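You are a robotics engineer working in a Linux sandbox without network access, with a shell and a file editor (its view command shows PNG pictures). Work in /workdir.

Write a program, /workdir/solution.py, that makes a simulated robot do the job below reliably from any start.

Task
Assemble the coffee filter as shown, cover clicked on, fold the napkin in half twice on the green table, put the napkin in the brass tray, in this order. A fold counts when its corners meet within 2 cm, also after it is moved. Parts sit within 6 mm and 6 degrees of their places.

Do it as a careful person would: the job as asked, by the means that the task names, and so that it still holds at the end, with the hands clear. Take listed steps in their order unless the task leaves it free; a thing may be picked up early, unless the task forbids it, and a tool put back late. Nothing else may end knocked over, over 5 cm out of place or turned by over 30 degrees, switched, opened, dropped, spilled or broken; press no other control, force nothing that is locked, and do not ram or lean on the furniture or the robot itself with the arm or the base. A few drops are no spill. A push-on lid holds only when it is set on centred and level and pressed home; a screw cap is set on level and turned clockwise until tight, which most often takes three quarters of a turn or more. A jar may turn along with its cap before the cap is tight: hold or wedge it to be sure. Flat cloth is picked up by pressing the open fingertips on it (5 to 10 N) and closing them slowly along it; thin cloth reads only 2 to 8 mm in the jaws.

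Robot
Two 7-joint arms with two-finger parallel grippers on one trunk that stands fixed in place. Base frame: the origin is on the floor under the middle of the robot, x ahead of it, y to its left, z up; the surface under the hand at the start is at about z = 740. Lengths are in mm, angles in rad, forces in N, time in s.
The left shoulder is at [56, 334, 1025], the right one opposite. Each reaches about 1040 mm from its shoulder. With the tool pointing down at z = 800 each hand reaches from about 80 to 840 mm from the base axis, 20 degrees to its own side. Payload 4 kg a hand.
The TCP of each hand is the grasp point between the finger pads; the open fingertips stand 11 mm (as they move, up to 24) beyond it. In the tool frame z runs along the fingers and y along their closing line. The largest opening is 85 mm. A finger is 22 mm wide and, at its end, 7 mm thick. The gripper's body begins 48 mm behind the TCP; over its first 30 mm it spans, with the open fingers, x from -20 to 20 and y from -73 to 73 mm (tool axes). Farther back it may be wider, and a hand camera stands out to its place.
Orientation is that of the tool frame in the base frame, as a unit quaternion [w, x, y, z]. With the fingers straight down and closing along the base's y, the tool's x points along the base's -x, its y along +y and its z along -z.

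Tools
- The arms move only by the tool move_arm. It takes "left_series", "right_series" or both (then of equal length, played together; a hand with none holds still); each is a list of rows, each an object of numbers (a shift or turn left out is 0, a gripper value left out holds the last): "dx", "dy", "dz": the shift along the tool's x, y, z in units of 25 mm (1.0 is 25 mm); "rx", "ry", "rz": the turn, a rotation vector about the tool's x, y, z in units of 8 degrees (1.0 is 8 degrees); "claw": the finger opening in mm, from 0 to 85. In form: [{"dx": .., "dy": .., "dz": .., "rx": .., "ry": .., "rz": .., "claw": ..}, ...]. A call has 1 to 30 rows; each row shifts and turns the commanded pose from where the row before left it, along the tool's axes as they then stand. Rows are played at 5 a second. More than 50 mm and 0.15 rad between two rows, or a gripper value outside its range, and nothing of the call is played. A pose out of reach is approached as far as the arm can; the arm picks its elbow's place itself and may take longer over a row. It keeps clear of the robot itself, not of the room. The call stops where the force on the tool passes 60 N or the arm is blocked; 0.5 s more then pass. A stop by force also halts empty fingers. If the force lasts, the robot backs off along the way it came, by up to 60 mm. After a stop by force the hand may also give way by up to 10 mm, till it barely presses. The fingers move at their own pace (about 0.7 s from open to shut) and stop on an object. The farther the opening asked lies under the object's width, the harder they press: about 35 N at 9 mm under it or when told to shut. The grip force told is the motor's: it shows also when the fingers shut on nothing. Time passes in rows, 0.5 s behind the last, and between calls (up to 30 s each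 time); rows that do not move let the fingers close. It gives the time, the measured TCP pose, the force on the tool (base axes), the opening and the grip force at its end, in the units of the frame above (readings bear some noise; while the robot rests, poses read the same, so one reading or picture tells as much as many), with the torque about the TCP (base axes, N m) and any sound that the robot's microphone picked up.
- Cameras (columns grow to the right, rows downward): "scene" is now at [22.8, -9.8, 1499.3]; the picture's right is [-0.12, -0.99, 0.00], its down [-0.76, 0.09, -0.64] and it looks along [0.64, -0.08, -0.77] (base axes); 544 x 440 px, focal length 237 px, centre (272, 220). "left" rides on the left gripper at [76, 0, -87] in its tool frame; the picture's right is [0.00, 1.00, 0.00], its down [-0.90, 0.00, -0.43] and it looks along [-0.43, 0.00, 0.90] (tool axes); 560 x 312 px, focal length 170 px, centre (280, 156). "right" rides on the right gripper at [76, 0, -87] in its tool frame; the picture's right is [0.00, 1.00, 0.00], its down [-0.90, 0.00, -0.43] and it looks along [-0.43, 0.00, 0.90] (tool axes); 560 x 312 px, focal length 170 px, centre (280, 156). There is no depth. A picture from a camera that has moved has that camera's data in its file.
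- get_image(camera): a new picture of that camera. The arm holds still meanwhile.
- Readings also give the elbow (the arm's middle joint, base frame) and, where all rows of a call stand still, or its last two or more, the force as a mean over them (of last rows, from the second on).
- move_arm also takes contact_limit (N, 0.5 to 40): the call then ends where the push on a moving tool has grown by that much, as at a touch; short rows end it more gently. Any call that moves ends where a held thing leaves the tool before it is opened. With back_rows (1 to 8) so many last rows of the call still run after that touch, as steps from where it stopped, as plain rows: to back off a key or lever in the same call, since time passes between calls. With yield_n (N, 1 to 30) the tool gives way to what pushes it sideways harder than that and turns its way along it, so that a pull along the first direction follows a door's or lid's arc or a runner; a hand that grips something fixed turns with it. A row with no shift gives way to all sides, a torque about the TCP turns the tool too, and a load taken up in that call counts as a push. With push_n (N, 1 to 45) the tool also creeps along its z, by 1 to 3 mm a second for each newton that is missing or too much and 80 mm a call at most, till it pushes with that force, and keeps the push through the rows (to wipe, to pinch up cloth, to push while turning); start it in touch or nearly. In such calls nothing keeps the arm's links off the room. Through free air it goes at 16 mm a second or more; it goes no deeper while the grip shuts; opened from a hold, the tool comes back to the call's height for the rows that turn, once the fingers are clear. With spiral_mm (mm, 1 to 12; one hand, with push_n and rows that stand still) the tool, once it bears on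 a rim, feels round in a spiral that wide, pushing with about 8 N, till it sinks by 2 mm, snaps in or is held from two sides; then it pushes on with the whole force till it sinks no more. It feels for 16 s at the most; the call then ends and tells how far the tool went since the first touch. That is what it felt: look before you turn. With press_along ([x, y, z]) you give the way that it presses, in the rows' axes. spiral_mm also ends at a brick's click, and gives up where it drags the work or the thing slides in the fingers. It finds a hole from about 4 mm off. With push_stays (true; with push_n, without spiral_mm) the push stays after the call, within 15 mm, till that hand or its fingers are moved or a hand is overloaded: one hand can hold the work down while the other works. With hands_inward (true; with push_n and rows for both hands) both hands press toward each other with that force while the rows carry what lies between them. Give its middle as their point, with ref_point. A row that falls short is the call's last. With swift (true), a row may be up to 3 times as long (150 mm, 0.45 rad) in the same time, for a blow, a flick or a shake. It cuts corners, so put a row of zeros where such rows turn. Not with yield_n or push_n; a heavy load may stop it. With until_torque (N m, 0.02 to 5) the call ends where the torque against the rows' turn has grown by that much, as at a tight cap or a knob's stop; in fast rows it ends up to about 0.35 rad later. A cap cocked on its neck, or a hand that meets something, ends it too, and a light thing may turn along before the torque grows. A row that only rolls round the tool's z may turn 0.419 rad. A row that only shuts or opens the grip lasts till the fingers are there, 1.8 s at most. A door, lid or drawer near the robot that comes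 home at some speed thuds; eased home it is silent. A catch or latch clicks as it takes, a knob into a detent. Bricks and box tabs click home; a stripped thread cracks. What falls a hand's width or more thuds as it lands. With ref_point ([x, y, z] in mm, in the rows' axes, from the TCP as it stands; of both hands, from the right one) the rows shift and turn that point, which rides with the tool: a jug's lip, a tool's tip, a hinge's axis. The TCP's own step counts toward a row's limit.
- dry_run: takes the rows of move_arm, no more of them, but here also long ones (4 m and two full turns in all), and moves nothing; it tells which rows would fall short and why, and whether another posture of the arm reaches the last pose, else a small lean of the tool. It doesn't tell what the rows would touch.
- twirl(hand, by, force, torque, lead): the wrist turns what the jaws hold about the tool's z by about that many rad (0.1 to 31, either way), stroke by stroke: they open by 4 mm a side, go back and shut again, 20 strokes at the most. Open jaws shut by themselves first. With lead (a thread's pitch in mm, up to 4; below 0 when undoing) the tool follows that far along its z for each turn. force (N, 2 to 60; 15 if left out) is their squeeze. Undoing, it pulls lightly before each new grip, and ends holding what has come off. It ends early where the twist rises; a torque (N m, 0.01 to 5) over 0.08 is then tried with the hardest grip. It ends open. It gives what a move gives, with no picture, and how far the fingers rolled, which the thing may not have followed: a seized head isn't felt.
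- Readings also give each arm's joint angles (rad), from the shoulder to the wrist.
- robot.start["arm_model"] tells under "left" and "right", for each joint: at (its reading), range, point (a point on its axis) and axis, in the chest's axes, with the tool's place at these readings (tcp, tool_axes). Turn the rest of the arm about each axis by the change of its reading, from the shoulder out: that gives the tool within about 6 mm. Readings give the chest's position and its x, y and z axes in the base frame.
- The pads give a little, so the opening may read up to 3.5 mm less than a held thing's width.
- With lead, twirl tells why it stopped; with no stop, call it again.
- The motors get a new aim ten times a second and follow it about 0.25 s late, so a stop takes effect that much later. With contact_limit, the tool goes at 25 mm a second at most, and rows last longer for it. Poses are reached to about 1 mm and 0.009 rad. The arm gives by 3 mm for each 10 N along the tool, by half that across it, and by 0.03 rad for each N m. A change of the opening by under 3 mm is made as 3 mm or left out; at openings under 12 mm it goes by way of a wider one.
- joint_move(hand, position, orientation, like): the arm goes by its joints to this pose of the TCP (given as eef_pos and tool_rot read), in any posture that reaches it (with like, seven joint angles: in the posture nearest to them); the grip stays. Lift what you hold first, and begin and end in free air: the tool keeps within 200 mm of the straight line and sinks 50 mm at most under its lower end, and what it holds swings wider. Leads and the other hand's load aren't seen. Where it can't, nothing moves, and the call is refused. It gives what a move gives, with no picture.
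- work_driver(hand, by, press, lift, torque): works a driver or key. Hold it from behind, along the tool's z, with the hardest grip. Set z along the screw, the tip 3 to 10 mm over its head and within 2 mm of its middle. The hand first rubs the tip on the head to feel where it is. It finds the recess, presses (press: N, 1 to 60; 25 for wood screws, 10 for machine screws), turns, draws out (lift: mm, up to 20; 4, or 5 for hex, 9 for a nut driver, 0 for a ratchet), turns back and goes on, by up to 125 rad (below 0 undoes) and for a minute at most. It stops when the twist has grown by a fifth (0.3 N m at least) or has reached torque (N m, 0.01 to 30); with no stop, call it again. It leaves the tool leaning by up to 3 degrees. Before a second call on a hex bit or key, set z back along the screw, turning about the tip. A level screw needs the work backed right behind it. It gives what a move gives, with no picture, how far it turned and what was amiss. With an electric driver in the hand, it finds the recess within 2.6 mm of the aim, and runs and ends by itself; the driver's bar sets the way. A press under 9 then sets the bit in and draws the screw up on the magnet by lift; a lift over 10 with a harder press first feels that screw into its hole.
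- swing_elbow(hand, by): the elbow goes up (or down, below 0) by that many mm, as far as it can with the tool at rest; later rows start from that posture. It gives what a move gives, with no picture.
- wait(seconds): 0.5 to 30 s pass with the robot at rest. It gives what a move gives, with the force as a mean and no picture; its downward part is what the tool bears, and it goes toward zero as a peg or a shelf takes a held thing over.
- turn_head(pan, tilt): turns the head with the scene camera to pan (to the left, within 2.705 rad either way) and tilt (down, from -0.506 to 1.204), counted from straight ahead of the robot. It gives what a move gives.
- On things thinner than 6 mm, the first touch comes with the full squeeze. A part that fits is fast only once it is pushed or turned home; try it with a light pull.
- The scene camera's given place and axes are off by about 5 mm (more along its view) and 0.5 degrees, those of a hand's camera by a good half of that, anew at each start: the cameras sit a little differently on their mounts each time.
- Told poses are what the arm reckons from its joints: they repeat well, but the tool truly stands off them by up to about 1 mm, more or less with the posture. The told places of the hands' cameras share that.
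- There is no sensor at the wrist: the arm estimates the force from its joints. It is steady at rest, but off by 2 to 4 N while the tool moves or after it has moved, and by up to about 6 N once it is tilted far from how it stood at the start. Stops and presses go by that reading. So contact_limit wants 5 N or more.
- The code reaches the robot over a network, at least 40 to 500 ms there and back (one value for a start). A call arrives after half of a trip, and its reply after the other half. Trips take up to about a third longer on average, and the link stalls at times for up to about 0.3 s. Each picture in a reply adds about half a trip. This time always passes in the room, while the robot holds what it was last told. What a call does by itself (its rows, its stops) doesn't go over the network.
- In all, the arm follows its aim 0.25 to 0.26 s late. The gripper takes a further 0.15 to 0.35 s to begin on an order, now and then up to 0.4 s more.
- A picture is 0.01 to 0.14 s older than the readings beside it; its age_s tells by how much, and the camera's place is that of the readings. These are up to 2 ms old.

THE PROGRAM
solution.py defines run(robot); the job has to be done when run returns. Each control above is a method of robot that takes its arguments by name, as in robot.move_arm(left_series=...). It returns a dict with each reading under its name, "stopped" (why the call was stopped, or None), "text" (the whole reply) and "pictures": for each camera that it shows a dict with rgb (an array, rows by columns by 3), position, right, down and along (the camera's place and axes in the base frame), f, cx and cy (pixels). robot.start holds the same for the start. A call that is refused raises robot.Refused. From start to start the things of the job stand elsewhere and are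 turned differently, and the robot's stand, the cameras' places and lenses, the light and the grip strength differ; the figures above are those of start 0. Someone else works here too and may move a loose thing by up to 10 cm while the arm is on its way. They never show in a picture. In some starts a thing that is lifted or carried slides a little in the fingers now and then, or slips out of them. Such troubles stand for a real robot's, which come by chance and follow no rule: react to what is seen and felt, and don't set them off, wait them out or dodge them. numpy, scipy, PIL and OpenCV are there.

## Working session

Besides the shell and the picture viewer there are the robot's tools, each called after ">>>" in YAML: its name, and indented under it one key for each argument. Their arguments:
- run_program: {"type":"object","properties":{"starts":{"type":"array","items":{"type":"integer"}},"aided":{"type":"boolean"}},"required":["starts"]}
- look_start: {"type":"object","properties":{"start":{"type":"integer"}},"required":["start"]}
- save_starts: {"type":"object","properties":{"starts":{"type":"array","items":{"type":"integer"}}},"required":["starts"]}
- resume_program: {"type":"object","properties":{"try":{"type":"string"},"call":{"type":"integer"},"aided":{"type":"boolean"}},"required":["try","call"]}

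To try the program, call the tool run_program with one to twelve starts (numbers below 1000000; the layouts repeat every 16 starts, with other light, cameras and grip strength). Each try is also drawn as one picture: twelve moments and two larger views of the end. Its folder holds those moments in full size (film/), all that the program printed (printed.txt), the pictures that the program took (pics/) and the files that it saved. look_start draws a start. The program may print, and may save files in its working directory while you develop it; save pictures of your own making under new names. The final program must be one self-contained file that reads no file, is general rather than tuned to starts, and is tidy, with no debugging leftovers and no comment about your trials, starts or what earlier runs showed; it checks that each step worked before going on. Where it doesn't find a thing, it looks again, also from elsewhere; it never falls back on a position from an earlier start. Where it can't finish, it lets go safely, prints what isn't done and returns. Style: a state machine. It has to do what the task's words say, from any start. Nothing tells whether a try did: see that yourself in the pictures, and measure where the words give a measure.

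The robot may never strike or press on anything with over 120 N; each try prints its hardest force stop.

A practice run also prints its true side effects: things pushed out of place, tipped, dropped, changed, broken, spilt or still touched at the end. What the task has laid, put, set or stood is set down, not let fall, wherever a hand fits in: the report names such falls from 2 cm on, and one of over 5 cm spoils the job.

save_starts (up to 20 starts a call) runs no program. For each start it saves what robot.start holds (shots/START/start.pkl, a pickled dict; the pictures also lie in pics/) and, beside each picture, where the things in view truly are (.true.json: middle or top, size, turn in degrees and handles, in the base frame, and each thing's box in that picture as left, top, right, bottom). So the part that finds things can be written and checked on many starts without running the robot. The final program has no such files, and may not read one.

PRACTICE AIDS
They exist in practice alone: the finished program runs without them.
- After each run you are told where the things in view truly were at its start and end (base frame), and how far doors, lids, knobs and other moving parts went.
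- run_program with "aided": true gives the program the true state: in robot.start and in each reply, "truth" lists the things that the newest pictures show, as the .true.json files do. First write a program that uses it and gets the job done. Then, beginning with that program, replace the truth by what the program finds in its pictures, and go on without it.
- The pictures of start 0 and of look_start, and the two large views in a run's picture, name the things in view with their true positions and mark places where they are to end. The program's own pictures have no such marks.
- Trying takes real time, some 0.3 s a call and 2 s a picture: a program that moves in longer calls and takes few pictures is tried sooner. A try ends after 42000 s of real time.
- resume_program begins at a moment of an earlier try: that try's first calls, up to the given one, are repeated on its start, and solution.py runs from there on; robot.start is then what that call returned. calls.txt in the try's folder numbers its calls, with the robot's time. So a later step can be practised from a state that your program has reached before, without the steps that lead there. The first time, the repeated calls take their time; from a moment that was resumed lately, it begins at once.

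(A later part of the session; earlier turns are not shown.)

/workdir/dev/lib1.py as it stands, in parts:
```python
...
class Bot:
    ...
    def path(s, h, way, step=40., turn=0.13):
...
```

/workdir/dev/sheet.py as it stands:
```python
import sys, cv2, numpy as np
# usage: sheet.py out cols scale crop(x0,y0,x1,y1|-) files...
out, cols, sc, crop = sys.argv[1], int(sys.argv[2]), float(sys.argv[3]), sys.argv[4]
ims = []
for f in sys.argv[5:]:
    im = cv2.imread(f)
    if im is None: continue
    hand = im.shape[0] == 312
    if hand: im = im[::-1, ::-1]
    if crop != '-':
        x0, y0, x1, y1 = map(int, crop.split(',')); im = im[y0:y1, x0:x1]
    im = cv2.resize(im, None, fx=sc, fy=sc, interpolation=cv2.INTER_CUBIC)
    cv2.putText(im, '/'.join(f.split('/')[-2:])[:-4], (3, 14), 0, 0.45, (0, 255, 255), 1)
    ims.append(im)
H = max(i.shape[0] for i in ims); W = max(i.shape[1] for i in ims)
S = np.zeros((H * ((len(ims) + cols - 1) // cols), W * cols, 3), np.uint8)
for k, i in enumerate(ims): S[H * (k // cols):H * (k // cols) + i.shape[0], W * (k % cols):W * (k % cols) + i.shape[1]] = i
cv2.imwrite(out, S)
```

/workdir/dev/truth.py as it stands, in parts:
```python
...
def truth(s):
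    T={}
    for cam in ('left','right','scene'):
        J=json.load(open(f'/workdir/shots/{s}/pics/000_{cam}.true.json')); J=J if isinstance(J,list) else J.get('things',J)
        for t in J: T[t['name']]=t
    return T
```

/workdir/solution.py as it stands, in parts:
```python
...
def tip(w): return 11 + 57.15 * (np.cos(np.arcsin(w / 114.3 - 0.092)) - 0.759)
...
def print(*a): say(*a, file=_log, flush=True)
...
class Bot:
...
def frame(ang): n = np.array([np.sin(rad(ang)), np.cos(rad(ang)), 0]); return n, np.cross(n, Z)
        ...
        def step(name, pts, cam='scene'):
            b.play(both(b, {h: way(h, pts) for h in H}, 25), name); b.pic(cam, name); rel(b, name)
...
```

View /tmp/s.png

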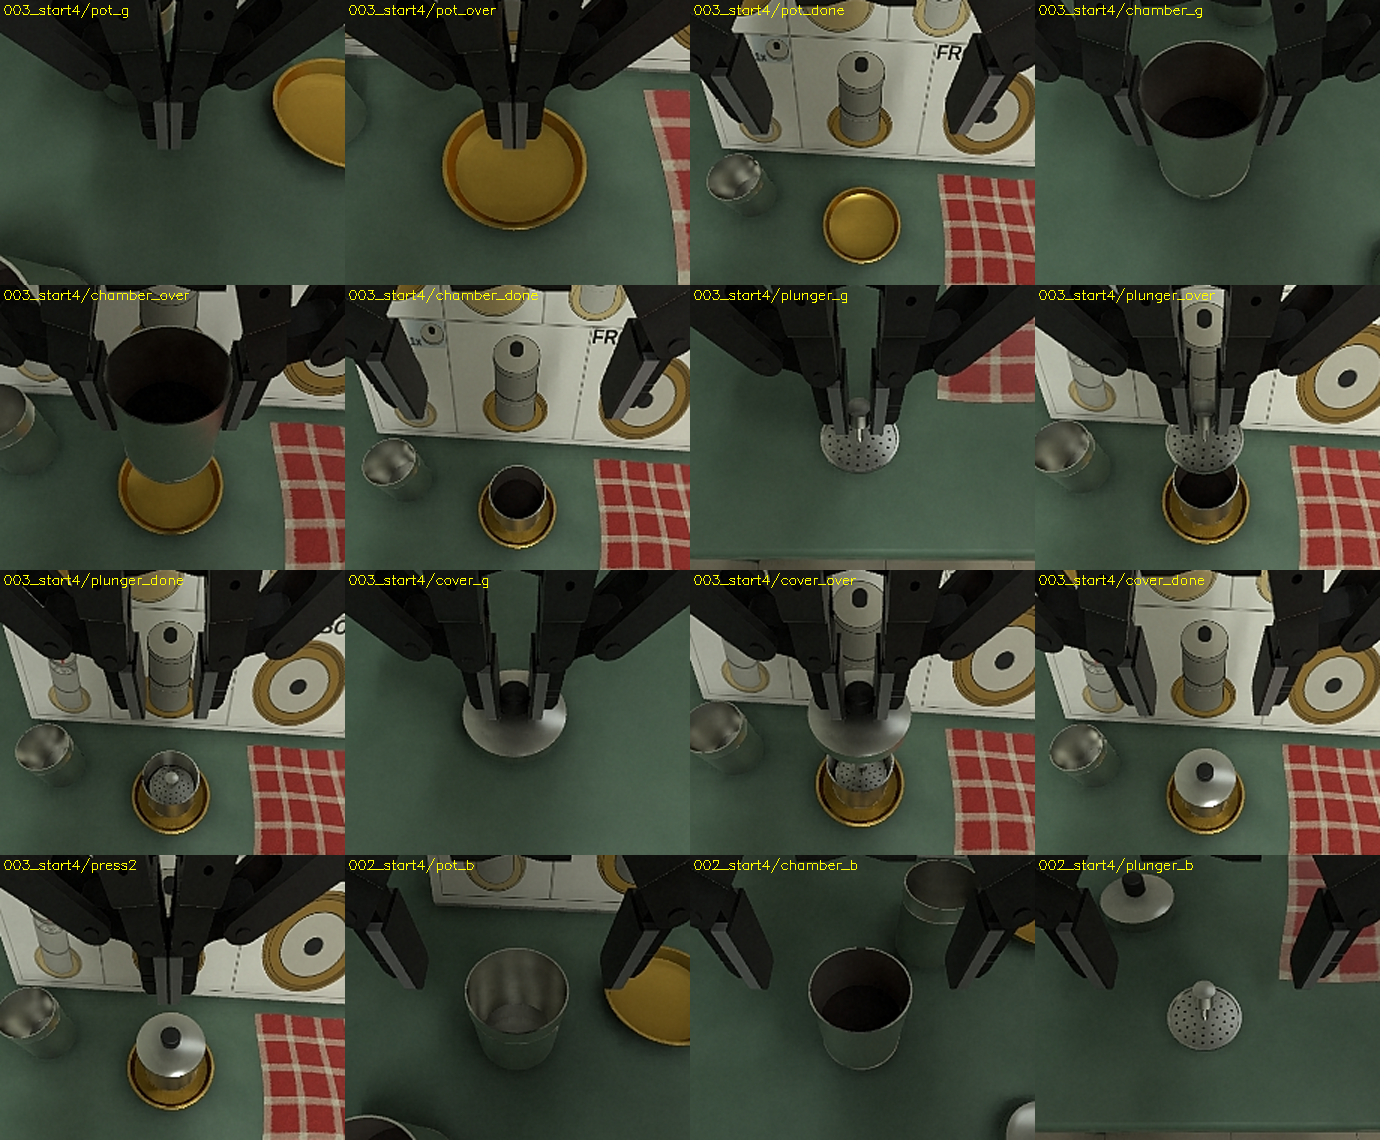

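```bash
mkdir -p /workdir/src && cd /workdir
cat > src/10_base.py <<'E'
"""Assemble the coffee filter, fold the napkin twice and put it in the brass tray.

The job is a state machine (class Job).  Lengths are in mm, in the robot's base frame.
"""
from collections import namedtuple

import cv2
import numpy as np
from scipy import ndimage
from scipy.optimize import least_squares, minimize
from scipy.spatial.transform import Rotation

TABLE = 740.0
HANDS = ('left', 'right')
SIDE = {'left': 1, 'right': -1}
SHOULDER = {hand: np.array([57.0, 334.0 * SIDE[hand], 1025.0]) for hand in HANDS}
X, Y, Z = np.eye(3)
DOWN = np.diag([-1.0, 1.0, -1.0])


class Trouble(Exception):
    """A step did not go as planned."""


class Slipped(Trouble):
    """The held thing has left the fingers."""


# ---------------------------------------------------------------- geometry

Pose = namedtuple('Pose', 'p R claw', defaults=(None,))


def turn(axis, degrees):
    return Rotation.from_rotvec(np.radians(degrees) * np.asarray(axis, float)).as_matrix()


def rotvec(R):
    return Rotation.from_matrix(R).as_rotvec()


def norm(v):
    return np.linalg.norm(v, axis=-1)


def unit(v):
    return v / np.linalg.norm(v)


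def at(p, height):
    """The point this high over the table, straight over or under p."""
    return np.array([p[0], p[1], TABLE + height])


def flat(v):
    return np.array([v[0], v[1], 0.0])


def heading(v):
    return np.degrees(np.arctan2(v[1], v[0]))


def down(yaw, tilt=0.0):
    """Fingers down, turned by yaw; tilt leans the wrist toward the camera's side."""
    return turn(Z, yaw) @ turn(Y, -tilt) @ DOWN


def tip_length(claw):
    """How far the fingertips stand beyond the TCP at this opening."""
    return 11 + 57.15 * (np.cos(np.arcsin(claw / 114.3 - 0.092)) - 0.759)


def tip_pose(tip, R, claw=None):
    """The pose that has the shut fingertips at tip."""
    return Pose(tip - R[:, 2] * tip_length(0), R, claw)


def tip_of(pose):
    return pose.p + pose.R[:, 2] * tip_length(0)


def lower_tip_pose(tip, R, claw):
    """The pose of a leaning hand that has its lower fingertip at tip."""
    upward = R[:, 1] * np.sign(R[2, 1])
    return Pose(tip + upward * claw / 2 - R[:, 2] * tip_length(claw), R, claw)


def yaw_and_lean(R):
    """Split an orientation into its turn about the vertical and its lean."""
    axis = np.cross(-Z, R[:, 2])
    lean = axis / max(norm(axis), 1e-9) * np.degrees(np.arccos(np.clip(-R[2, 2], -1, 1)))
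    return heading(-(turn(-lean, 1) @ R)[:, 0]), lean


def blend(a, b, t):
    R = a.R @ Rotation.from_rotvec(rotvec(a.R.T @ b.R) * t).as_matrix()
    return Pose(a.p + (b.p - a.p) * t, R, b.claw)


# ---------------------------------------------------------------- arms

class Arms:
    """Moves the hands along poses and keeps track of what they were last told."""

    def __init__(self, robot):
        self.robot = robot
        self.last = robot.start
        self.aim = {hand: self.pose(hand) for hand in HANDS}

    def pose(self, hand):
        w, x, y, z = self.last[hand + '_tool_rot']
        return Pose(np.array(self.last[hand + '_eef_pos'], float), Rotation.from_quat([x, y, z, w]).as_matrix())

    def opening(self, hand):
        return self.last[hand + '_grip_width']

    def rows(self, hand, poses):
        rows, before = [], self.aim[hand]
        for pose in poses:
            shift = before.R.T @ (pose.p - before.p) / 25
            roll = np.degrees(rotvec(before.R.T @ pose.R)) / 8
            row = dict(zip(('dx', 'dy', 'dz', 'rx', 'ry', 'rz'), map(float, [*shift, *roll])))
            if pose.claw is not None:
                row['claw'] = float(pose.claw)
            rows.append(row)
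            before = pose
        return rows

    def move(self, step=40.0, **given):
        """Lead each hand named through its poses, in step.  True if it ended at a touch."""
        ways = {hand: given.pop(hand) for hand in HANDS if hand in given}
        series = {hand: [] for hand in ways}
        before = {hand: self.aim[hand] for hand in ways}
        for goals in zip(*ways.values()):
            goals = dict(zip(ways, goals))
            count = max(max(norm(goal.p - before[hand].p) / step, norm(rotvec(before[hand].R.T @ goal.R)) / 0.14, 1)
                        for hand, goal in goals.items())
            count = int(np.ceil(count - 1e-6))
            for hand, goal in goals.items():
                series[hand] += [blend(before[hand], goal, (i + 1) / count) for i in range(count)]
            before = goals
        for first in range(0, len(next(iter(series.values()))), 30):
            if self.play({hand: poses[first:first + 30] for hand, poses in series.items()}, given):
                return True
        return False

    def play(self, series, options):
        rows = {hand + '_series': self.rows(hand, poses) for hand, poses in series.items()}
        self.last = self.robot.move_arm(**rows, **options)
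        text, stopped = self.last['text'], self.last['stopped']
        short = 'out of reach' in text or 'would meet' in text
        for hand, poses in series.items():
            self.aim[hand] = Pose(poses[-1].p, poses[-1].R)
            if stopped or short or 'push_n' in options:
                now = self.pose(hand)
                nearest = min(poses, key=lambda pose: norm(pose.p - now.p))
                self.aim[hand] = Pose(now.p, nearest.R if norm(rotvec(nearest.R.T @ now.R)) < 0.03 else now.R)
        if stopped and 'left the tool' in text:
            raise Slipped('it slipped from the fingers')
        if short:
            raise Trouble('a pose is out of reach')
        if stopped and 'contact_limit' not in options:
            raise Trouble('the arm was stopped')
        return bool(stopped)

    def shift(self, hand, by, claw=None, **options):
        return self.move(**{hand: [Pose(self.aim[hand].p + by, self.aim[hand].R, claw)]}, **options)

    def claw(self, hand, opening, rows=3):
        self.move(**{hand: [self.aim[hand]._replace(claw=opening)] * rows})

    def resync(self, hand):
        """In free air the hand stands where it was told, so the reading corrects the bookkeeping."""
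        now = self.pose(hand)
        if norm(now.p - self.aim[hand].p) > 2.5 or norm(rotvec(now.R.T @ self.aim[hand].R)) > 0.02:
            self.aim[hand] = now

    def route(self, hand, goal, count=12):
        """Poses on the straight line to goal that turn the wrist the way its range allows."""
        start = self.aim[hand]
        (yaw0, lean0), (yaw1, lean1) = yaw_and_lean(start.R), yaw_and_lean(goal.R)
        wrist = np.degrees(self.last[hand + '_joint angles'][6])
        guess = heading(start.p - SHOULDER[hand]) + 180 - SIDE[hand] * wrist
        yaw0 += 360 * np.round((guess - yaw0) / 360)
        bearing = heading(goal.p - SHOULDER[hand])
        yaw1 = bearing + (yaw1 - bearing) % 360
        return [Pose(start.p + (goal.p - start.p) * t, turn(lean0 + (lean1 - lean0) * t, 1) @ down(yaw0 + (yaw1 - yaw0) * t),
                     goal.claw) for t in np.linspace(0, 1, count + 1)[1:]]

    def travel(self, **goals):
        """Take the hands named through free air to their goals."""
        for hand in goals:
            self.resync(hand)
        count = 1
        for hand, goal in goals.items():
            way = [self.aim[hand]] + self.route(hand, goal)
            swing = sum(norm(rotvec(a.R.T @ b.R)) for a, b in zip(way, way[1:]))
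            count = max(count, int(np.ceil(max(swing / 0.135, norm(goal.p - way[0].p) / 45))))
        self.move(step=48, **{hand: self.route(hand, goal, count) for hand, goal in goals.items()})

    def settle(self, hand, goal):
        """Go to goal and take out what the readings show to be left."""
        self.move(**{hand: [goal]})
        for _ in range(3):
            miss = goal.p - self.pose(hand).p
            if norm(miss[:2]) < 0.6:
                break
            self.shift(hand, miss)
E
cat > dev/hook.py <<'E'


# ---- dev only
import pickle as _pickle
_log = open('log.txt', 'w')
TRUTH = {}
def log(*a): print(*a, file=_log, flush=True)
class Spy:
    def __init__(s, robot):
        s.r = robot; s.start = robot.start; s.Refused = robot.Refused; s.n = 0; s.last = robot.start; s.note(robot.start)
    def note(s, rep):
        for t in rep.get('truth') or []: TRUTH[t['name']] = t
        if 'left_eef_pos' in rep: s.last = rep
    def __getattr__(s, name):
        f = getattr(s.r, name)
        def call(**kw):
            import sys
            fr = sys._getframe(1); who = []
            while fr and len(who) < 6: who.append(f'{fr.f_code.co_name}:{fr.f_lineno}'); fr = fr.f_back
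            who = [w for w in who if w.split(':')[0] not in ('play', 'move', 'shift', 'claw', 'look', 'travel')][:2]
            rep = f(**kw); s.n += 1; s.note(rep)
            if name == 'get_image':
                _pickle.dump(dict(pic=rep['pictures'][kw['camera']], cam=kw['camera'], who=who, truth=dict(TRUTH), last={k: v for k, v in s.last.items() if k not in ('pictures', 'left', 'right', 'scene')}), open(f'p{s.n:03d}.pkl', 'wb'))
                cv2.imwrite(f'p{s.n:03d}.png', rep['pictures'][kw['camera']]['rgb'][..., ::-1]); log(f'#{s.n} PIC', kw['camera'], *who)
            else:
                hands = [h for h in HANDS if h + '_series' in kw]
                log(f'#{s.n}', name, rep.get('time'), *who, {k: v for k, v in kw.items() if 'series' not in k} or '', *[f"{h[0]} {rep[h + '_eef_pos']} F{rep[h + '_force']} w{rep[h + '_grip_width']} g{rep[h + '_grip_force']}" for h in hands if h + '_eef_pos' in rep])
                for l in rep['text'].split('\n'):
                    if l and not l.startswith(('time', 'left_', 'right_', 'chest', 'head', 'left joints', 'right joints')): log('    |', l[:220])
            return rep
        return call
E
cat > dev/c1.py <<'E'
def run(robot):
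    robot = Spy(robot); a = Arms(robot)
    xe = TRUTH['green table']['top'][0] - 352.5; ty = TRUTH['green table']['top'][1]; c = np.array(TRUTH['napkin']['centre'])
    robot.turn_head(pan=0.0, tilt=1.05)
    robot.get_image(camera='scene')
    a.travel(left=Pose(at([xe + 170, ty + 390], 270), down(90), 85), right=Pose(at([430, -480], 270), down(270), 85))
    robot.get_image(camera='scene'); robot.get_image(camera='left'); robot.get_image(camera='right')
    a.travel(left=Pose(at(c + 60 * Y, 200), down(90)))
    robot.get_image(camera='left')
    a.travel(left=Pose(at(c - 60 * Y - 40 * X, 200), down(270)))
    robot.get_image(camera='left')
    a.travel(left=Pose(at([xe + 200, ty + 330], 220), down(270)), right=Pose(at(c - 130 * Y, 160), down(270)))
    robot.get_image(camera='left'); robot.get_image(camera='right'); robot.get_image(camera='scene')
E
cat src/10_base.py dev/hook.py dev/c1.py > solution.py
```

```text
(no output)
```

>>> run_program:
  starts: [0,2,5]
  aided: true

```text
start 0: the program crashed; ended at 11 s after 9 calls; force stops 0; side effects: none; picture: runs/056_start0/film.png
truly, at the start (base frame, mm): drip saucer middle [560.0, 142.0, 746.0], turned -93.0 degrees; filter pot middle [783.0, 162.0, 770.0], turned 178.0 degrees; coffee chamber middle [506.0, 315.0, 773.0], turned 84.0 degrees; plunger middle [662.0, 160.0, 756.0], turned -167.0 degrees; filter cover middle [599.0, 378.0, 752.0], turned -34.0 degrees; napkin middle [642.0, -95.0, 740.0], its own corners [[468.0, 85.0, 741.0], [465.0, -259.0, 741.0], [807.0, -268.0, 741.0], [810.0, 75.0, 741.0]], 100% lying open; green table top [713.0, -100.0, 740.0], turned -90.0 degrees; tray top [635.0, -484.0, 744.0], turned -67.0 degrees; brass tray middle [635.0, -484.0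, 751.0], turned -67.0 degrees
truly, at the end (base frame, mm): drip saucer middle [560.0, 142.0, 746.0], turned -93.0 degrees; filter pot middle [783.0, 162.0, 770.0], turned 178.0 degrees; coffee chamber middle [506.0, 315.0, 773.0], turned 84.0 degrees; plunger middle [662.0, 160.0, 756.0], turned -167.0 degrees; filter cover middle [599.0, 378.0, 752.0], turned -34.0 degrees; napkin middle [642.0, -95.0, 740.0], its own corners [[468.0, 85.0, 741.0], [465.0, -259.0, 741.0], [807.0, -268.0, 741.0], [810.0, 75.0, 741.0]], 100% lying open; green table top [713.0, -100.0, 740.0], turned -90.0 degrees; tray top [635.0, -484.0, 744.0], turned -67.0 degrees; brass tray middle [635.0, -484.0, 751.0], turned -67.0 degrees; coffee beaker middle [880.0, -350.0, 775.0], turned 90.0 degrees; leaflet middle [941.0, 151.0, 873.0], turned -88.0 degrees
Traceback (most recent call last):
  File "solution.py", line 249, in run
    a.travel(left=Pose(at(c - 60 * Y - 40 * X, 200), down(270)))
    ~~~~~~~~^^^^^^^^^^^^^^^^^^^^^^^^^^^^^^^^^^^^^^^^^^^^^^^^^^^^
  File "solution.py", line 199, in travel
    self.move(step=48, **{hand: self.route(hand, goal, count) for hand, goal in goals.items()})
    ~~~~~~~~~^^^^^^^^^^^^^^^^^^^^^^^^^^^^^^^^^^^^^^^^^^^^^^^^^^^^^^^^^^^^^^^^^^^^^^^^^^^^^^^^^^
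  File "solution.py", line 143, in move
    if self.play({hand: poses[first:first + 30] for hand, poses in series.items()}, given):
       ~~~~~~~~~^^^^^^^^^^^^^^^^^^^^^^^^^^^^^^^^^^^^^^^^^^^^^^^^^^^^^^^^^^^^^^^^^^^^^^^^^^
  File "solution.py", line 161, in play
    raise Trouble('a pose is out of reach')
<run_path>.Trouble: a pose is out of reach

start 2: the program ran to its end; ended at 27 s after 15 calls; force stops 0; side effects: none; picture: runs/056_start2/film.png
truly, at the start (base frame, mm): drip saucer middle [511.0, 274.0, 746.0], turned -9.0 degrees; filter pot middle [613.0, 517.0, 770.0], turned 45.0 degrees; coffee chamber middle [336.0, 542.0, 773.0], turned -177.0 degrees; plunger middle [393.0, 302.0, 756.0], turned -38.0 degrees; filter cover middle [289.0, 309.0, 752.0], turned 14.0 degrees; napkin middle [460.0, 22.0, 740.0], its own corners [[281.0, 197.0, 741.0], [289.0, -147.0, 741.0], [631.0, -145.0, 741.0], [622.0, 198.0, 741.0]], 100% lying open; green table top [562.0, 50.0, 740.0], turned -90.0 degrees; tray top [393.0, -333.0, 744.0], turned -97.0 degrees
truly, at the end (base frame, mm): drip saucer middle [511.0, 274.0, 746.0], turned -9.0 degrees; filter pot middle [613.0, 517.0, 770.0], turned 45.0 degrees; coffee chamber middle [336.0, 542.0, 773.0], turned -177.0 degrees; plunger middle [393.0, 302.0, 756.0], turned -38.0 degrees; filter cover middle [289.0, 309.0, 752.0], turned 14.0 degrees; napkin middle [460.0, 22.0, 740.0], its own corners [[281.0, 197.0, 741.0], [289.0, -147.0, 741.0], [631.0, -145.0, 741.0], [622.0, 198.0, 741.0]], 100% lying open; green table top [562.0, 50.0, 740.0], turned -90.0 degrees; tray top [393.0, -333.0, 744.0], turned -97.0 degrees; brass tray middle [393.0, -333.0, 751.0], turned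 -97.0 degrees; coffee beaker middle [730.0, -200.0, 775.0], turned 90.0 degrees; cooling bowl middle [720.0, -320.0, 759.0], turned 90.0 degrees; leaflet middle [785.0, 298.0, 873.0], turned -91.0 degrees

start 5: the program ran to its end; ended at 21 s after 14 calls; force stops 0; side effects: none; picture: runs/056_start5/film.png
truly, at the start (base frame, mm): drip saucer middle [714.0, 286.0, 746.0], turned -125.0 degrees; filter pot middle [552.0, 267.0, 770.0], turned -129.0 degrees; coffee chamber middle [763.0, 389.0, 773.0], turned 90.0 degrees; plunger middle [546.0, 520.0, 756.0], turned 163.0 degrees; filter cover middle [564.0, 377.0, 752.0], turned -5.0 degrees; napkin middle [679.0, -12.0, 740.0], its own corners [[493.0, 155.0, 741.0], [515.0, -188.0, 741.0], [856.0, -172.0, 741.0], [834.0, 170.0, 744.0]], 100% lying open; green table top [763.0, 0.0, 740.0], turned -90.0 degrees; tray top [686.0, -401.0, 744.0], turned -76.0 degrees
truly, at the end (base frame, mm): drip saucer middle [714.0, 286.0, 746.0], turned -125.0 degrees; filter pot middle [552.0, 267.0, 770.0], turned -129.0 degrees; coffee chamber middle [763.0, 389.0, 773.0], turned 90.0 degrees; plunger middle [546.0, 520.0, 756.0], turned 163.0 degrees; filter cover middle [564.0, 377.0, 752.0], turned -5.0 degrees; napkin middle [679.0, -12.0, 740.0], its own corners [[493.0, 155.0, 741.0], [515.0, -188.0, 741.0], [856.0, -172.0, 741.0], [834.0, 170.0, 744.0]], 100% lying open; green table top [763.0, 0.0, 740.0], turned -90.0 degrees; tray top [686.0, -401.0, 744.0], turned -76.0 degrees; coffee beaker middle [930.0, -250.0, 775.0], turned 90.0 degrees; brass tray middle [686.0, -401.0, 751.0], turned -76.0 degrees; leaflet middle [932.0, 352.0, 873.0], turned -92.0 degrees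; cooling bowl middle [920.0, -370.0, 759.0], turned 90.0 degrees
```

```bash
cd /workdir; cut -c1-150 runs/056_start2/log.txt | grep -v PIC; python dev/sheet.py /tmp/s.png 4 0.62 - $(ls runs/056_start2/p0*.png | tail -8) $(ls runs/056_start5/p0*.png | tail -8)
```

```text
#1 turn_head 1.2 run:243 <module>:74 {'pan': 0.0, 'tilt': 1.05}
#3 move_arm 8.5 run:245 <module>:74  l [383.5, 453.2, 1021.8] F[-0.2, 0.9, 0.4] w85.2 g0.0 r [422.1, -413.5, 1020.2] F[-0.6, -1.0, -0.5] w85.2 g0.0
#4 move_arm 10.4 run:245 <module>:74  l [379.6, 440.1, 1011.9] F[0.8, 1.5, 0.1] w85.2 g0.2 r [430.2, -479.9, 1010.1] F[1.3, -0.6, 0.6] w85.2 g0.0
#8 move_arm 14.8 run:247 <module>:74  l [460.1, 82.9, 941.5] F[-0.4, 0.4, 0.4] w85.2 g0.0
#10 move_arm 21.5 run:249 <module>:74  l [421.0, -38.2, 941.4] F[2.0, -0.9, -0.3] w85.2 g0.0
#12 move_arm 25.4 run:251 <module>:74  l [409.2, 378.9, 961.2] F[-1.0, 1.0, 1.8] w85.2 g0.0 r [459.5, -109.0, 900.2] F[-0.2, -1.6, 0.4] w85.2 g0.0
```

View /tmp/s.png

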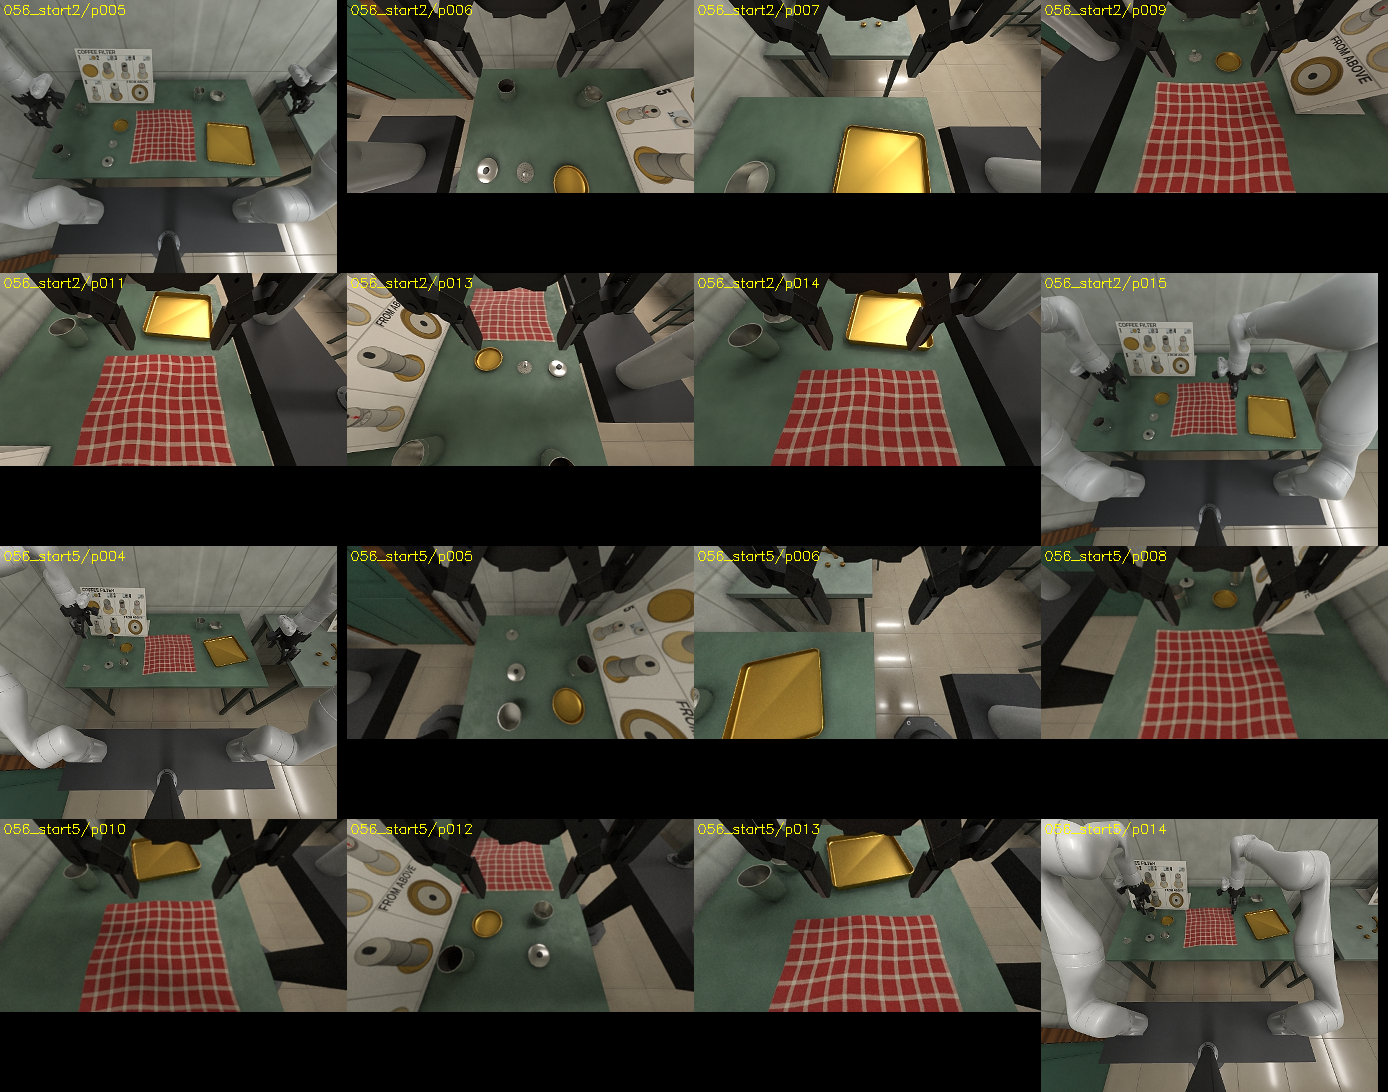

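```bash
cd /workdir && cat > src/20_view.py <<'E'


# ---------------------------------------------------------------- pictures

class Chart:
    """A square map of a level plane; rows run along x, columns along y."""

    def __init__(self, centre, half, cell=1.0, height=0.0):
        self.cell = cell
        self.corner = at(centre, height) - [half, half, 0]
        index = np.arange(int(2 * half / cell) + 1)
        self.points = self.place(np.stack(np.meshgrid(index, index, indexing='ij'), -1))

    def place(self, index):
        index = np.asarray(index, float)
        return self.corner + self.cell * (index[..., :1] * X + index[..., 1:] * Y)


class View:
    """A picture with its camera's place, corrected by the error of the camera's mount."""

    def __init__(self, camera, picture, mount=np.zeros(6)):
        self.camera, self.picture = camera, picture
        self.rgb = picture['rgb'].astype(np.float32)
        self.focal, self.centre = picture['f'], np.array([picture['cx'], picture['cy']], float)
        self.remount(mount)

    def remount(self, mount):
        axes = np.array([self.picture[name] for name in ('right', 'down', 'along')], float).T
        self.place = np.array(self.picture['position'], float) + axes @ mount[:3]
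        self.axes = Rotation.from_matrix(axes).as_matrix() @ turn(mount[3:], 1)

    def project(self, points):
        local = (points - self.place) @ self.axes
        return self.centre + self.focal * local[..., :2] / np.maximum(local[..., 2:], 1e-3)

    def ground(self, pixels, height=0.0):
        """Where the rays through these pixels meet the level plane at this height."""
        slope = (pixels - self.centre) / self.focal
        rays = slope @ self.axes[:, :2].T + self.axes[:, 2]
        return self.place + rays * (TABLE + height - self.place[2]) / np.minimum(rays[..., 2:], -1e-3)

    def sample(self, image, points, outside=0.0):
        pixels = np.clip(self.project(points) - 0.5, -9, 9000).astype(np.float32)
        sheet = pixels.reshape(-1, pixels.shape[-2], 2)
        values = cv2.remap(np.asarray(image, np.float32), sheet, None, cv2.INTER_LINEAR, borderValue=outside)
        return values.reshape(pixels.shape[:-1] + image.shape[2:])

    def clear(self):
        """The pixels that the camera's own gripper cannot hide."""
        rows, columns = np.indices(self.rgb.shape[:2])
        if self.camera == 'scene':
            return rows >= 0
        return (rows < 172) | (np.abs(columns - self.centre[0]) > 70 + 1.15 * (rows - 172))

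    def tints(self, blur=0.7):
        """Redness, blueness and brightness of each pixel, as logarithms relative to the table's colour."""
        level = np.log(cv2.GaussianBlur(self.rgb, (0, 0), blur) + 4)
        tints = np.dstack([level[..., 0] - level[..., 1], level[..., 2] - level[..., 1], level[..., 1]])
        ground = self.ground(np.dstack(np.indices(tints.shape[:2])[::-1]) + 0.5)
        near = (np.abs(ground[..., 0] - 570) < 330) & (np.abs(ground[..., 1]) < 620) & self.clear()
        chosen = near & (tints[..., 2] > np.log(30))
        green = chosen & (tints[..., 0] < np.percentile(tints[chosen][:, 0], 8) + 0.1)
        return tints - np.median(tints[green], axis=0)


def largest(mask):
    """The largest connected part of a mask, without holes."""
    labels, count = ndimage.label(mask)
    if not count:
        return mask
    return ndimage.binary_fill_holes(labels == 1 + np.argmax(np.bincount(labels.ravel())[1:]))


def disc(radius):
    size = 2 * int(round(radius)) + 1
    return cv2.getStructuringElement(cv2.MORPH_ELLIPSE, (size, size))


def cloth_mask(view, chart):
    """Where the chart shows the red and white napkin."""
    red, blue, _ = np.moveaxis(view.sample(view.tints(), chart.points), -1, 0)
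    squares = ((red > 0.85) & (red + 2 * blue > 0.4)).astype(np.uint8)
    body = largest(cv2.morphologyEx(squares, cv2.MORPH_CLOSE, disc(11 / chart.cell)) > 0)
    return body


def calibrate(views, centre):
    """The errors of the cameras' mounts that make all views of the flat napkin agree."""
    chart = Chart(centre, 190, height=1)
    maps = [view.sample(np.log(view.rgb[..., 1] + 8), chart.points) for view in views]
    masks = [cloth_mask(view, chart) & (view.sample(view.clear(), chart.points) > 0.9) for view in views]
    pairs = []
    for i, j in zip(*np.triu_indices(len(views), 1)):
        both = ndimage.binary_erosion(masks[i] & masks[j], iterations=20)
        for row, column in 44 + 21 * np.argwhere(both[44:-44:21, 44:-44:21]):
            patch = maps[i][row - 22:row + 23, column - 22:column + 23]
            score = cv2.matchTemplate(maps[j][row - 38:row + 39, column - 38:column + 39], patch, cv2.TM_CCOEFF_NORMED)
            peak = np.array(np.unravel_index(np.argmax(score), score.shape))
            if score.max() > 0.6 and 0 < peak.min() and peak.max() < 32:
                around = score[peak[0] - 1:peak[0] + 2, peak[1] - 1:peak[1] + 2]
                fine = [(a - c) / (2 * (a + c - 2 * b)) for a, b, c in (around[:, 1], around[1])]
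                spots = chart.place([(row, column), (row, column) + peak - 16 + fine])
                pairs.append([i, j, *views[i].project(spots[0]), *views[j].project(spots[1])])
    pairs = np.array(pairs).reshape(-1, 6)
    cameras = sorted({view.camera for view in views})
    usual = np.array([[3, 3, 4, 0.3, 0.3, 0.3]]) * [[1.8 if camera == 'scene' else 1] for camera in cameras]

    def misfit(errors):
        mounts = dict(zip(cameras, errors.reshape(-1, 6) * usual))
        gaps = np.zeros((len(pairs), 3))
        for k, view in enumerate(views):
            view.remount(mounts[view.camera])
            gaps[pairs[:, 0] == k] += view.ground(pairs[pairs[:, 0] == k, 2:4], 1)
            gaps[pairs[:, 1] == k] -= view.ground(pairs[pairs[:, 1] == k, 4:6], 1)
        return np.concatenate([gaps[:, :2].ravel(), errors])

    fit = least_squares(misfit, np.zeros(usual.size), loss='soft_l1')
    gaps = misfit(fit.x)[:2 * len(pairs)]
    return dict(zip(cameras, fit.x.reshape(-1, 6) * usual)), len(pairs), np.median(np.abs(gaps))
E
cat > dev/ld.py <<'E'
import glob, pickle, sys, time, numpy as np, cv2
np.set_printoptions(precision=1, suppress=True, linewidth=200)
exec(''.join(open(f).read() for f in sorted(glob.glob('/workdir/src/*.py'))))
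def load(f):
    d = pickle.load(open(f, 'rb')); v = View(d['cam'], d['pic']); v.truth = d['truth']; v.who = d.get('who'); v.last = d['last']; v.name = f.split('runs/')[-1][:-4]; return v
def views(run): return [load(f) for f in sorted(glob.glob(f'/workdir/runs/{run}/p[0-9]*.pkl'))]
def sheet(ims, cols, out='/tmp/s.png', names=None):
    ims = [np.ascontiguousarray(np.clip(i if i.ndim == 3 else np.dstack([i] * 3), 0, 255).astype('u1')[..., ::-1]) for i in ims]
    h, w = max(i.shape[0] for i in ims), max(i.shape[1] for i in ims); ims = [np.pad(i, ((0, h - i.shape[0]), (0, w - i.shape[1]), (0, 0))) for i in ims]
    for i, n in zip(ims, names or []): cv2.putText(i, str(n), (2, 12), 0, .42, (0, 255, 255))
    while len(ims) % cols: ims.append(ims[0] * 0)
    cv2.imwrite(out, np.vstack([np.hstack(ims[i:i + cols]) for i in range(0, len(ims), cols)]))
E
cat > /tmp/t.py <<'E'
exec(open('/workdir/dev/ld.py').read())
ims=[]
for run in ('056_start2','056_start5'):
    V=views(run); use=[V[1],V[4],V[5],V[7]]; c=np.array(V[-1].truth['napkin']['centre'])
    t=time.time(); m,n,e=calibrate(use,c); print({k:np.round(v,2).tolist() for k,v in m.items()},n,e,time.time()-t)
    ch=Chart(c,215,1.25,1)
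    for v in use:
        im=v.sample(v.rgb,ch.points)*1.5; k=cloth_mask(v,ch); im[k^ndimage.binary_erosion(k)]=(0,255,255)
        for q in v.truth['napkin']['own_corners']:
            i=((np.array(q)-ch.corner)/ch.cell)[:2]; cv2.circle(im,(int(round(i[1])),int(round(i[0]))),1,(255,255,0),-1)
        ims.append(im[::-1,::-1])
sheet(ims,4)
E
python /tmp/t.py
```

```text
{'left': [0.08, -1.59, 0.53, -0.24, -0.43, 0.07], 'right': [2.99, -0.9, -1.91, 0.11, 0.2, -0.24], 'scene': [-0.12, -3.44, 1.37, -0.1, 0.33, 0.2]} 550 0.09663381278985739 0.7480192184448242
{'left': [2.17, 0.04, -0.08, -0.18, 0.07, 0.04], 'right': [0.55, -1.12, 6.52, -0.04, 0.04, -0.04], 'scene': [2.09, 1.27, -0.31, 0.02, 0.5, 0.26]} 514 0.10380393716719993 0.6989521980285645
```

View /tmp/s.png

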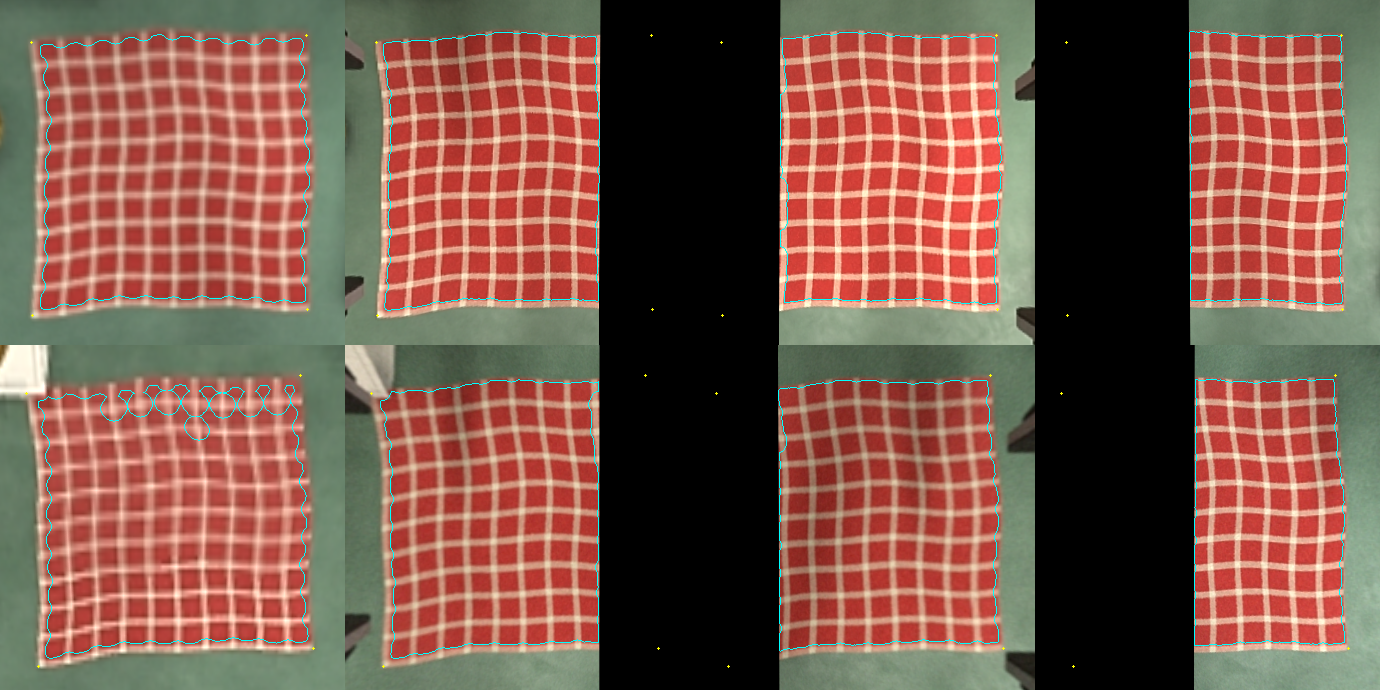

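```bash
cd /workdir && python - <<'E'
s=open('src/20_view.py').read()
i=s.index("def cloth_mask"); j=s.index("def calibrate")
s=s[:i]+'''def ramp(value, low, high):
    return np.clip((value - low) / (high - low), 0, 1)


def cloth_mask(view, chart):
    """Where the chart shows the napkin: its red squares and the pale stripes between and beside them."""
    red, blue, _ = np.moveaxis(view.sample(view.tints, chart.points), -1, 0)
    unlike_brass = red + 1.5 * blue > 0.1
    squares = ((red > 0.75) & (red + 2 * blue > 0.4)).astype(np.uint8)
    body = largest(cv2.morphologyEx(squares, cv2.MORPH_CLOSE, disc(14 / chart.cell)) > 0)
    around = cv2.dilate(body.astype(np.uint8), disc(13 / chart.cell)) > 0
    return largest(body | (around & (red > 0.38) & unlike_brass))


'''+s[j:]
s=s.replace('''    def clear(self):''','''    @cached_property
    def clear(self):''').replace('''    def tints(self, blur=0.7):''','''    @cached_property
    def tints(self):''').replace("(0, 0), blur)","(0, 0), 0.6)").replace("self.clear()","self.clear").replace("view.clear()","view.clear")
open('src/20_view.py','w').write(s)
s=open('src/10_base.py').read().replace("from collections import namedtuple\n","from collections import namedtuple\nfrom functools import cached_property\n"); open('src/10_base.py','w').write(s)
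E
cat > src/30_find.py <<'E'


# ---------------------------------------------------------------- finding things

# radius and rim: of the circle seen from above; grip: the TCP's height over the foot; width: where it is gripped
Part = namedtuple('Part', 'name radius rim height grip width')
SAUCER = Part('saucer', 44, 12, 12, None, None)
POT = Part('pot', 27, 60, 60, 48, 54)
CHAMBER = Part('chamber', 27, 66, 66, 52, 54)
PLUNGER = Part('plunger', 23, 2, 32, 44, 12)
COVER = Part('cover', 30.5, 8, 25, 38, 16)
PARTS = (SAUCER, POT, CHAMBER, PLUNGER, COVER)


def ring(inner, outer, cell):
    size = int(outer / cell) + 1
    distance = cell * np.hypot(*np.mgrid[-size:size + 1, -size:size + 1])
    kernel = ramp(distance, inner - cell / 2, inner + cell / 2) * ramp(distance, outer + cell / 2, outer - cell / 2)
    return (kernel / kernel.sum()).astype(np.float32)


def likeness(view, part, centre, half, cell=3.0):
    """How much each place of a chart looks like this part standing on the table, and how well it is seen."""
    chart = Chart(centre, half, cell, part.rim)
    red, blue, light = np.moveaxis(view.sample(view.tints, chart.points), -1, 0)
    brass = ramp(blue, -0.3, -0.7) * ramp(red, 0.2, 0.4) * ramp(red, 1.4, 1.1)
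    steel = ramp(red, 0.12, 0.28) * ramp(red, 1.1, 0.85) * (1 - brass)
    green = ramp(red, 0.28, 0.12)

    def mean(image, inner, outer):
        return cv2.filter2D(np.float32(image), -1, ring(inner, outer, cell), borderType=cv2.BORDER_CONSTANT)

    inside = mean(brass if part is SAUCER else steel, -cell, part.radius - 2)
    border = mean(brass if part is SAUCER else steel, part.radius - 8, part.radius - 2)
    score = inside * border * mean(green, part.radius + 3, part.radius + 9) ** 2
    dark = mean(ramp(light, -0.45, -0.95), -cell, part.radius - 3)
    if part is CHAMBER:
        score *= 0.3 + 0.7 * dark
    elif part is not SAUCER:
        score *= 1 - 0.7 * dark
    seen = ramp(mean(view.sample(view.clear, chart.points), -cell, part.radius + 9), 0.9, 1)
    return score, seen * (0.3 if view.camera == 'scene' else 1), chart


def find_parts(views, parts, centre, half):
    """Where these parts stand; those that are not seen are left out."""
    scores = {}
    for part in parts:
        maps = [likeness(view, part, centre, half) for view in views]
        chart = maps[0][2]
        scores[part] = sum(score * seen for score, seen, _ in maps) / (0.1 + sum(seen for _, seen, _ in maps))
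    found = {}
    while scores:
        part = max(scores, key=lambda each: scores[each].max())
        score = scores.pop(part)
        if score.max() < 0.2:
            break
        found[part] = at(chart.points[np.unravel_index(np.argmax(score), score.shape)], 0)
        for other in scores.values():
            other[norm(flat_all(chart.points - found[part])) < 50] = 0
    return found


def flat_all(v): return v[..., :2]
E
cat > /tmp/t.py <<'E'
exec(open('/workdir/dev/ld.py').read())
sys.path.insert(0,'/workdir/dev'); from truth import truth
NAME=dict(saucer='drip saucer',pot='filter pot',chamber='coffee chamber',plunger='plunger',cover='filter cover')
def table(v,T):
    out=[]
    for p in PARTS:
        c=np.array(T[NAME[p.name]]['centre']); row=[]
        for q in PARTS:
            s,seen,ch=likeness(v,q,c,90); k=norm(ch.points[...,:2]-c[:2])<(15 if q is p else 45); row.append((s*(seen>0))[k].max())
        out.append('%s %.2f/%.2f'%(p.name[:3],row[PARTS.index(p)],max(r for r,q in zip(row,PARTS) if q is not p)))
    return ' '.join(out)
for s in range(16):
    st=pickle.load(open(f'/workdir/shots/{s}/start.pkl','rb')); T=truth(s)
    print(s,'L',table(View('left',st['pictures']['left']),T),'| S',table(View('scene',st['pictures']['scene']),T))
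E
python /tmp/t.py
```

```text
0 L sau 0.70/0.06 pot 0.00/0.00 cha 0.71/0.28 plu 0.00/0.05 cov 0.12/0.10 | S sau 0.52/0.03 pot 0.15/0.25 cha 0.28/0.18 plu 0.16/0.05 cov 0.12/0.19
1 L sau 0.79/0.00 pot 0.26/0.27 cha 0.58/0.23 plu 0.11/0.03 cov 0.18/0.17 | S sau 0.42/0.01 pot 0.19/0.29 cha 0.24/0.32 plu 0.17/0.09 cov 0.13/0.20
2 L sau 0.75/0.05 pot 0.00/0.00 cha 0.79/0.27 plu 0.18/0.04 cov 0.11/0.14 | S sau 0.54/0.01 pot 0.18/0.06 cha 0.39/0.19 plu 0.18/0.05 cov 0.16/0.20
3 L sau 0.77/0.01 pot 0.32/0.33 cha 0.00/0.00 plu 0.26/0.05 cov 0.00/0.00 | S sau 0.65/0.01 pot 0.28/0.18 cha 0.26/0.11 plu 0.19/0.05 cov 0.18/0.23
4 L sau 0.00/0.00 pot 0.00/-0.00 cha 0.59/0.23 plu 0.24/0.05 cov 0.16/0.16 | S sau 0.44/0.11 pot 0.20/0.21 cha 0.25/0.13 plu 0.12/0.03 cov 0.09/0.19
5 L sau 0.00/0.00 pot 0.31/0.32 cha 0.00/0.00 plu 0.19/0.04 cov 0.16/0.16 | S sau 0.46/0.02 pot 0.23/0.19 cha 0.11/0.13 plu 0.15/0.04 cov 0.12/0.20
6 L sau 0.32/0.01 pot 0.00/0.01 cha 0.49/0.20 plu 0.23/0.11 cov 0.16/0.15 | S sau 0.62/0.01 pot 0.27/0.25 cha 0.33/0.19 plu 0.20/0.05 cov 0.16/0.17
7 L sau 0.79/0.04 pot 0.28/0.28 cha 0.51/0.21 plu 0.24/0.05 cov 0.00/0.05 | S sau 0.71/0.01 pot 0.37/0.29 cha 0.29/0.20 plu 0.20/0.07 cov 0.15/0.19
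8 L sau 0.85/0.00 pot 0.27/0.28 cha 0.61/0.21 plu 0.06/0.07 cov 0.15/0.14 | S sau 0.48/0.01 pot 0.18/0.24 cha 0.25/0.19 plu 0.19/0.09 cov 0.10/0.20
9 L sau 0.73/0.07 pot 0.00/0.00 cha 0.79/0.28 plu 0.05/0.07 cov 0.13/0.12 | S sau 0.51/0.09 pot 0.16/0.15 cha 0.52/0.28 plu 0.18/0.05 cov 0.15/0.24
10 L sau 0.00/0.00 pot 0.27/0.29 cha 0.76/0.30 plu 0.25/0.05 cov 0.00/0.00 | S sau 0.45/0.02 pot 0.31/0.27 cha 0.30/0.15 plu 0.18/0.05 cov 0.15/0.22
11 L sau 0.73/0.02 pot 0.00/0.02 cha 0.77/0.27 plu 0.42/0.11 cov 0.24/0.19 | S sau 0.62/0.01 pot 0.21/0.18 cha 0.41/0.20 plu 0.21/0.06 cov 0.14/0.21
12 L sau 0.82/0.01 pot 0.16/0.18 cha 0.37/0.14 plu 0.15/0.03 cov 0.00/0.06 | S sau 0.61/0.05 pot 0.22/0.23 cha 0.29/0.20 plu 0.15/0.04 cov 0.11/0.22
13 L sau 0.76/0.01 pot 0.00/0.00 cha 0.00/0.06 plu 0.00/0.00 cov 0.13/0.17 | S sau 0.73/0.01 pot 0.25/0.10 cha 0.51/0.26 plu 0.15/0.04 cov 0.11/0.23
14 L sau 0.88/0.00 pot 0.00/0.00 cha 0.00/0.00 plu 0.20/0.07 cov 0.16/0.17 | S sau 0.57/0.01 pot 0.19/0.15 cha 0.21/0.14 plu 0.14/0.04 cov 0.12/0.19
15 L sau 0.00/0.03 pot 0.18/0.19 cha 0.00/0.08 plu 0.09/0.02 cov 0.11/0.13 | S sau 0.36/0.02 pot 0.13/0.07 cha 0.18/0.13 plu 0.13/0.04 cov 0.09/0.20
```

```bash
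cd /workdir && cat > /tmp/t.py <<'E'
exec(open('/workdir/dev/ld.py').read())
sys.path.insert(0,'/workdir/dev'); from truth import truth
NAME=dict(saucer='drip saucer',pot='filter pot',chamber='coffee chamber',plunger='plunger',cover='filter cover')
L=[(View('left',pickle.load(open(f'/workdir/shots/{s}/start.pkl','rb'))['pictures']['left']),truth(s)) for s in (1,8,11)]
L+=[(v,v.truth) for v in (load('/workdir/runs/056_start5/p005.pkl'),load('/workdir/runs/056_start5/p012.pkl'),load('/workdir/runs/056_start2/p006.pkl'))]
ims=[]
for v,T in L:
    for p in PARTS[1:]:
        ch=Chart(np.array(T[NAME[p.name]]['centre']),55,1.,p.rim); t=v.sample(v.tints,ch.points)
        a=v.sample(v.rgb,ch.points)*1.6; cv2.circle(a,(55,55),int(p.radius),(255,255,0),1)
        ims+=[a,t[...,0]*400+40,t[...,2]*100+128]
        k=norm(ch.points[...,:2]-np.array(T[NAME[p.name]]['centre'][:2]))<p.radius-4; print(np.round(np.median(t[k],0),2).tolist(),end=' ')
    print()
sheet(ims,12)
E
python /tmp/t.py | sed 's/0000000[0-9]*//g; s/9999999[0-9]*//g' | cut -c1-200
```

```text
[0.20999999344348907, 0.01, 0.00] [0.3700000047683716, 0.01, -1.600000023841858] [0.2, 0.05999999865889549, 0.2] [0.2, 0.07, 0.23000000417232513] 
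[0.20999999344348907, 0.00, -0.14] [0.33000001311302185, 0.02, -1.9900000095367432] [0.1899999976158142, 0.05999999865889549, 0.18000000715255737] [0.1899999976158142, 0.07, 0.27000001072883606] 
[0.20999999344348907, -0.00, -0.2800000011920929] [0.3499999940395355, 0.05999999865889549, -1.6699999570846558] [0.2199999988079071, 0.15000000596046448, 1.0800000429153442] [0.2, 0.07999999821186066
[0.20999999344348907, 0.05, -0.09000000357627869] [0.3199999928474426, 0.05999999865889549, -1.1299999952316284] [0.1899999976158142, 0.05, 0.15000000596046448] [0.1899999976158142, 0.07, 0.2599999904
[0.20999999344348907, 0.00, 0.02] [0.3100000023841858, 0.05999999865889549, -1.7100000381469727] [0.0, 0.0, 0.0] [0.2, 0.07999999821186066, 0.36000001430511475] 
[0.2199999988079071, 0.00, -0.17000000178813934] [0.3400000035762787, 0.05999999865889549, -1.4700000286102295] [0.20999999344348907, 0.07999999821186066, 0.25999999046325684] [0.2, 0.10, 0.4] 
```

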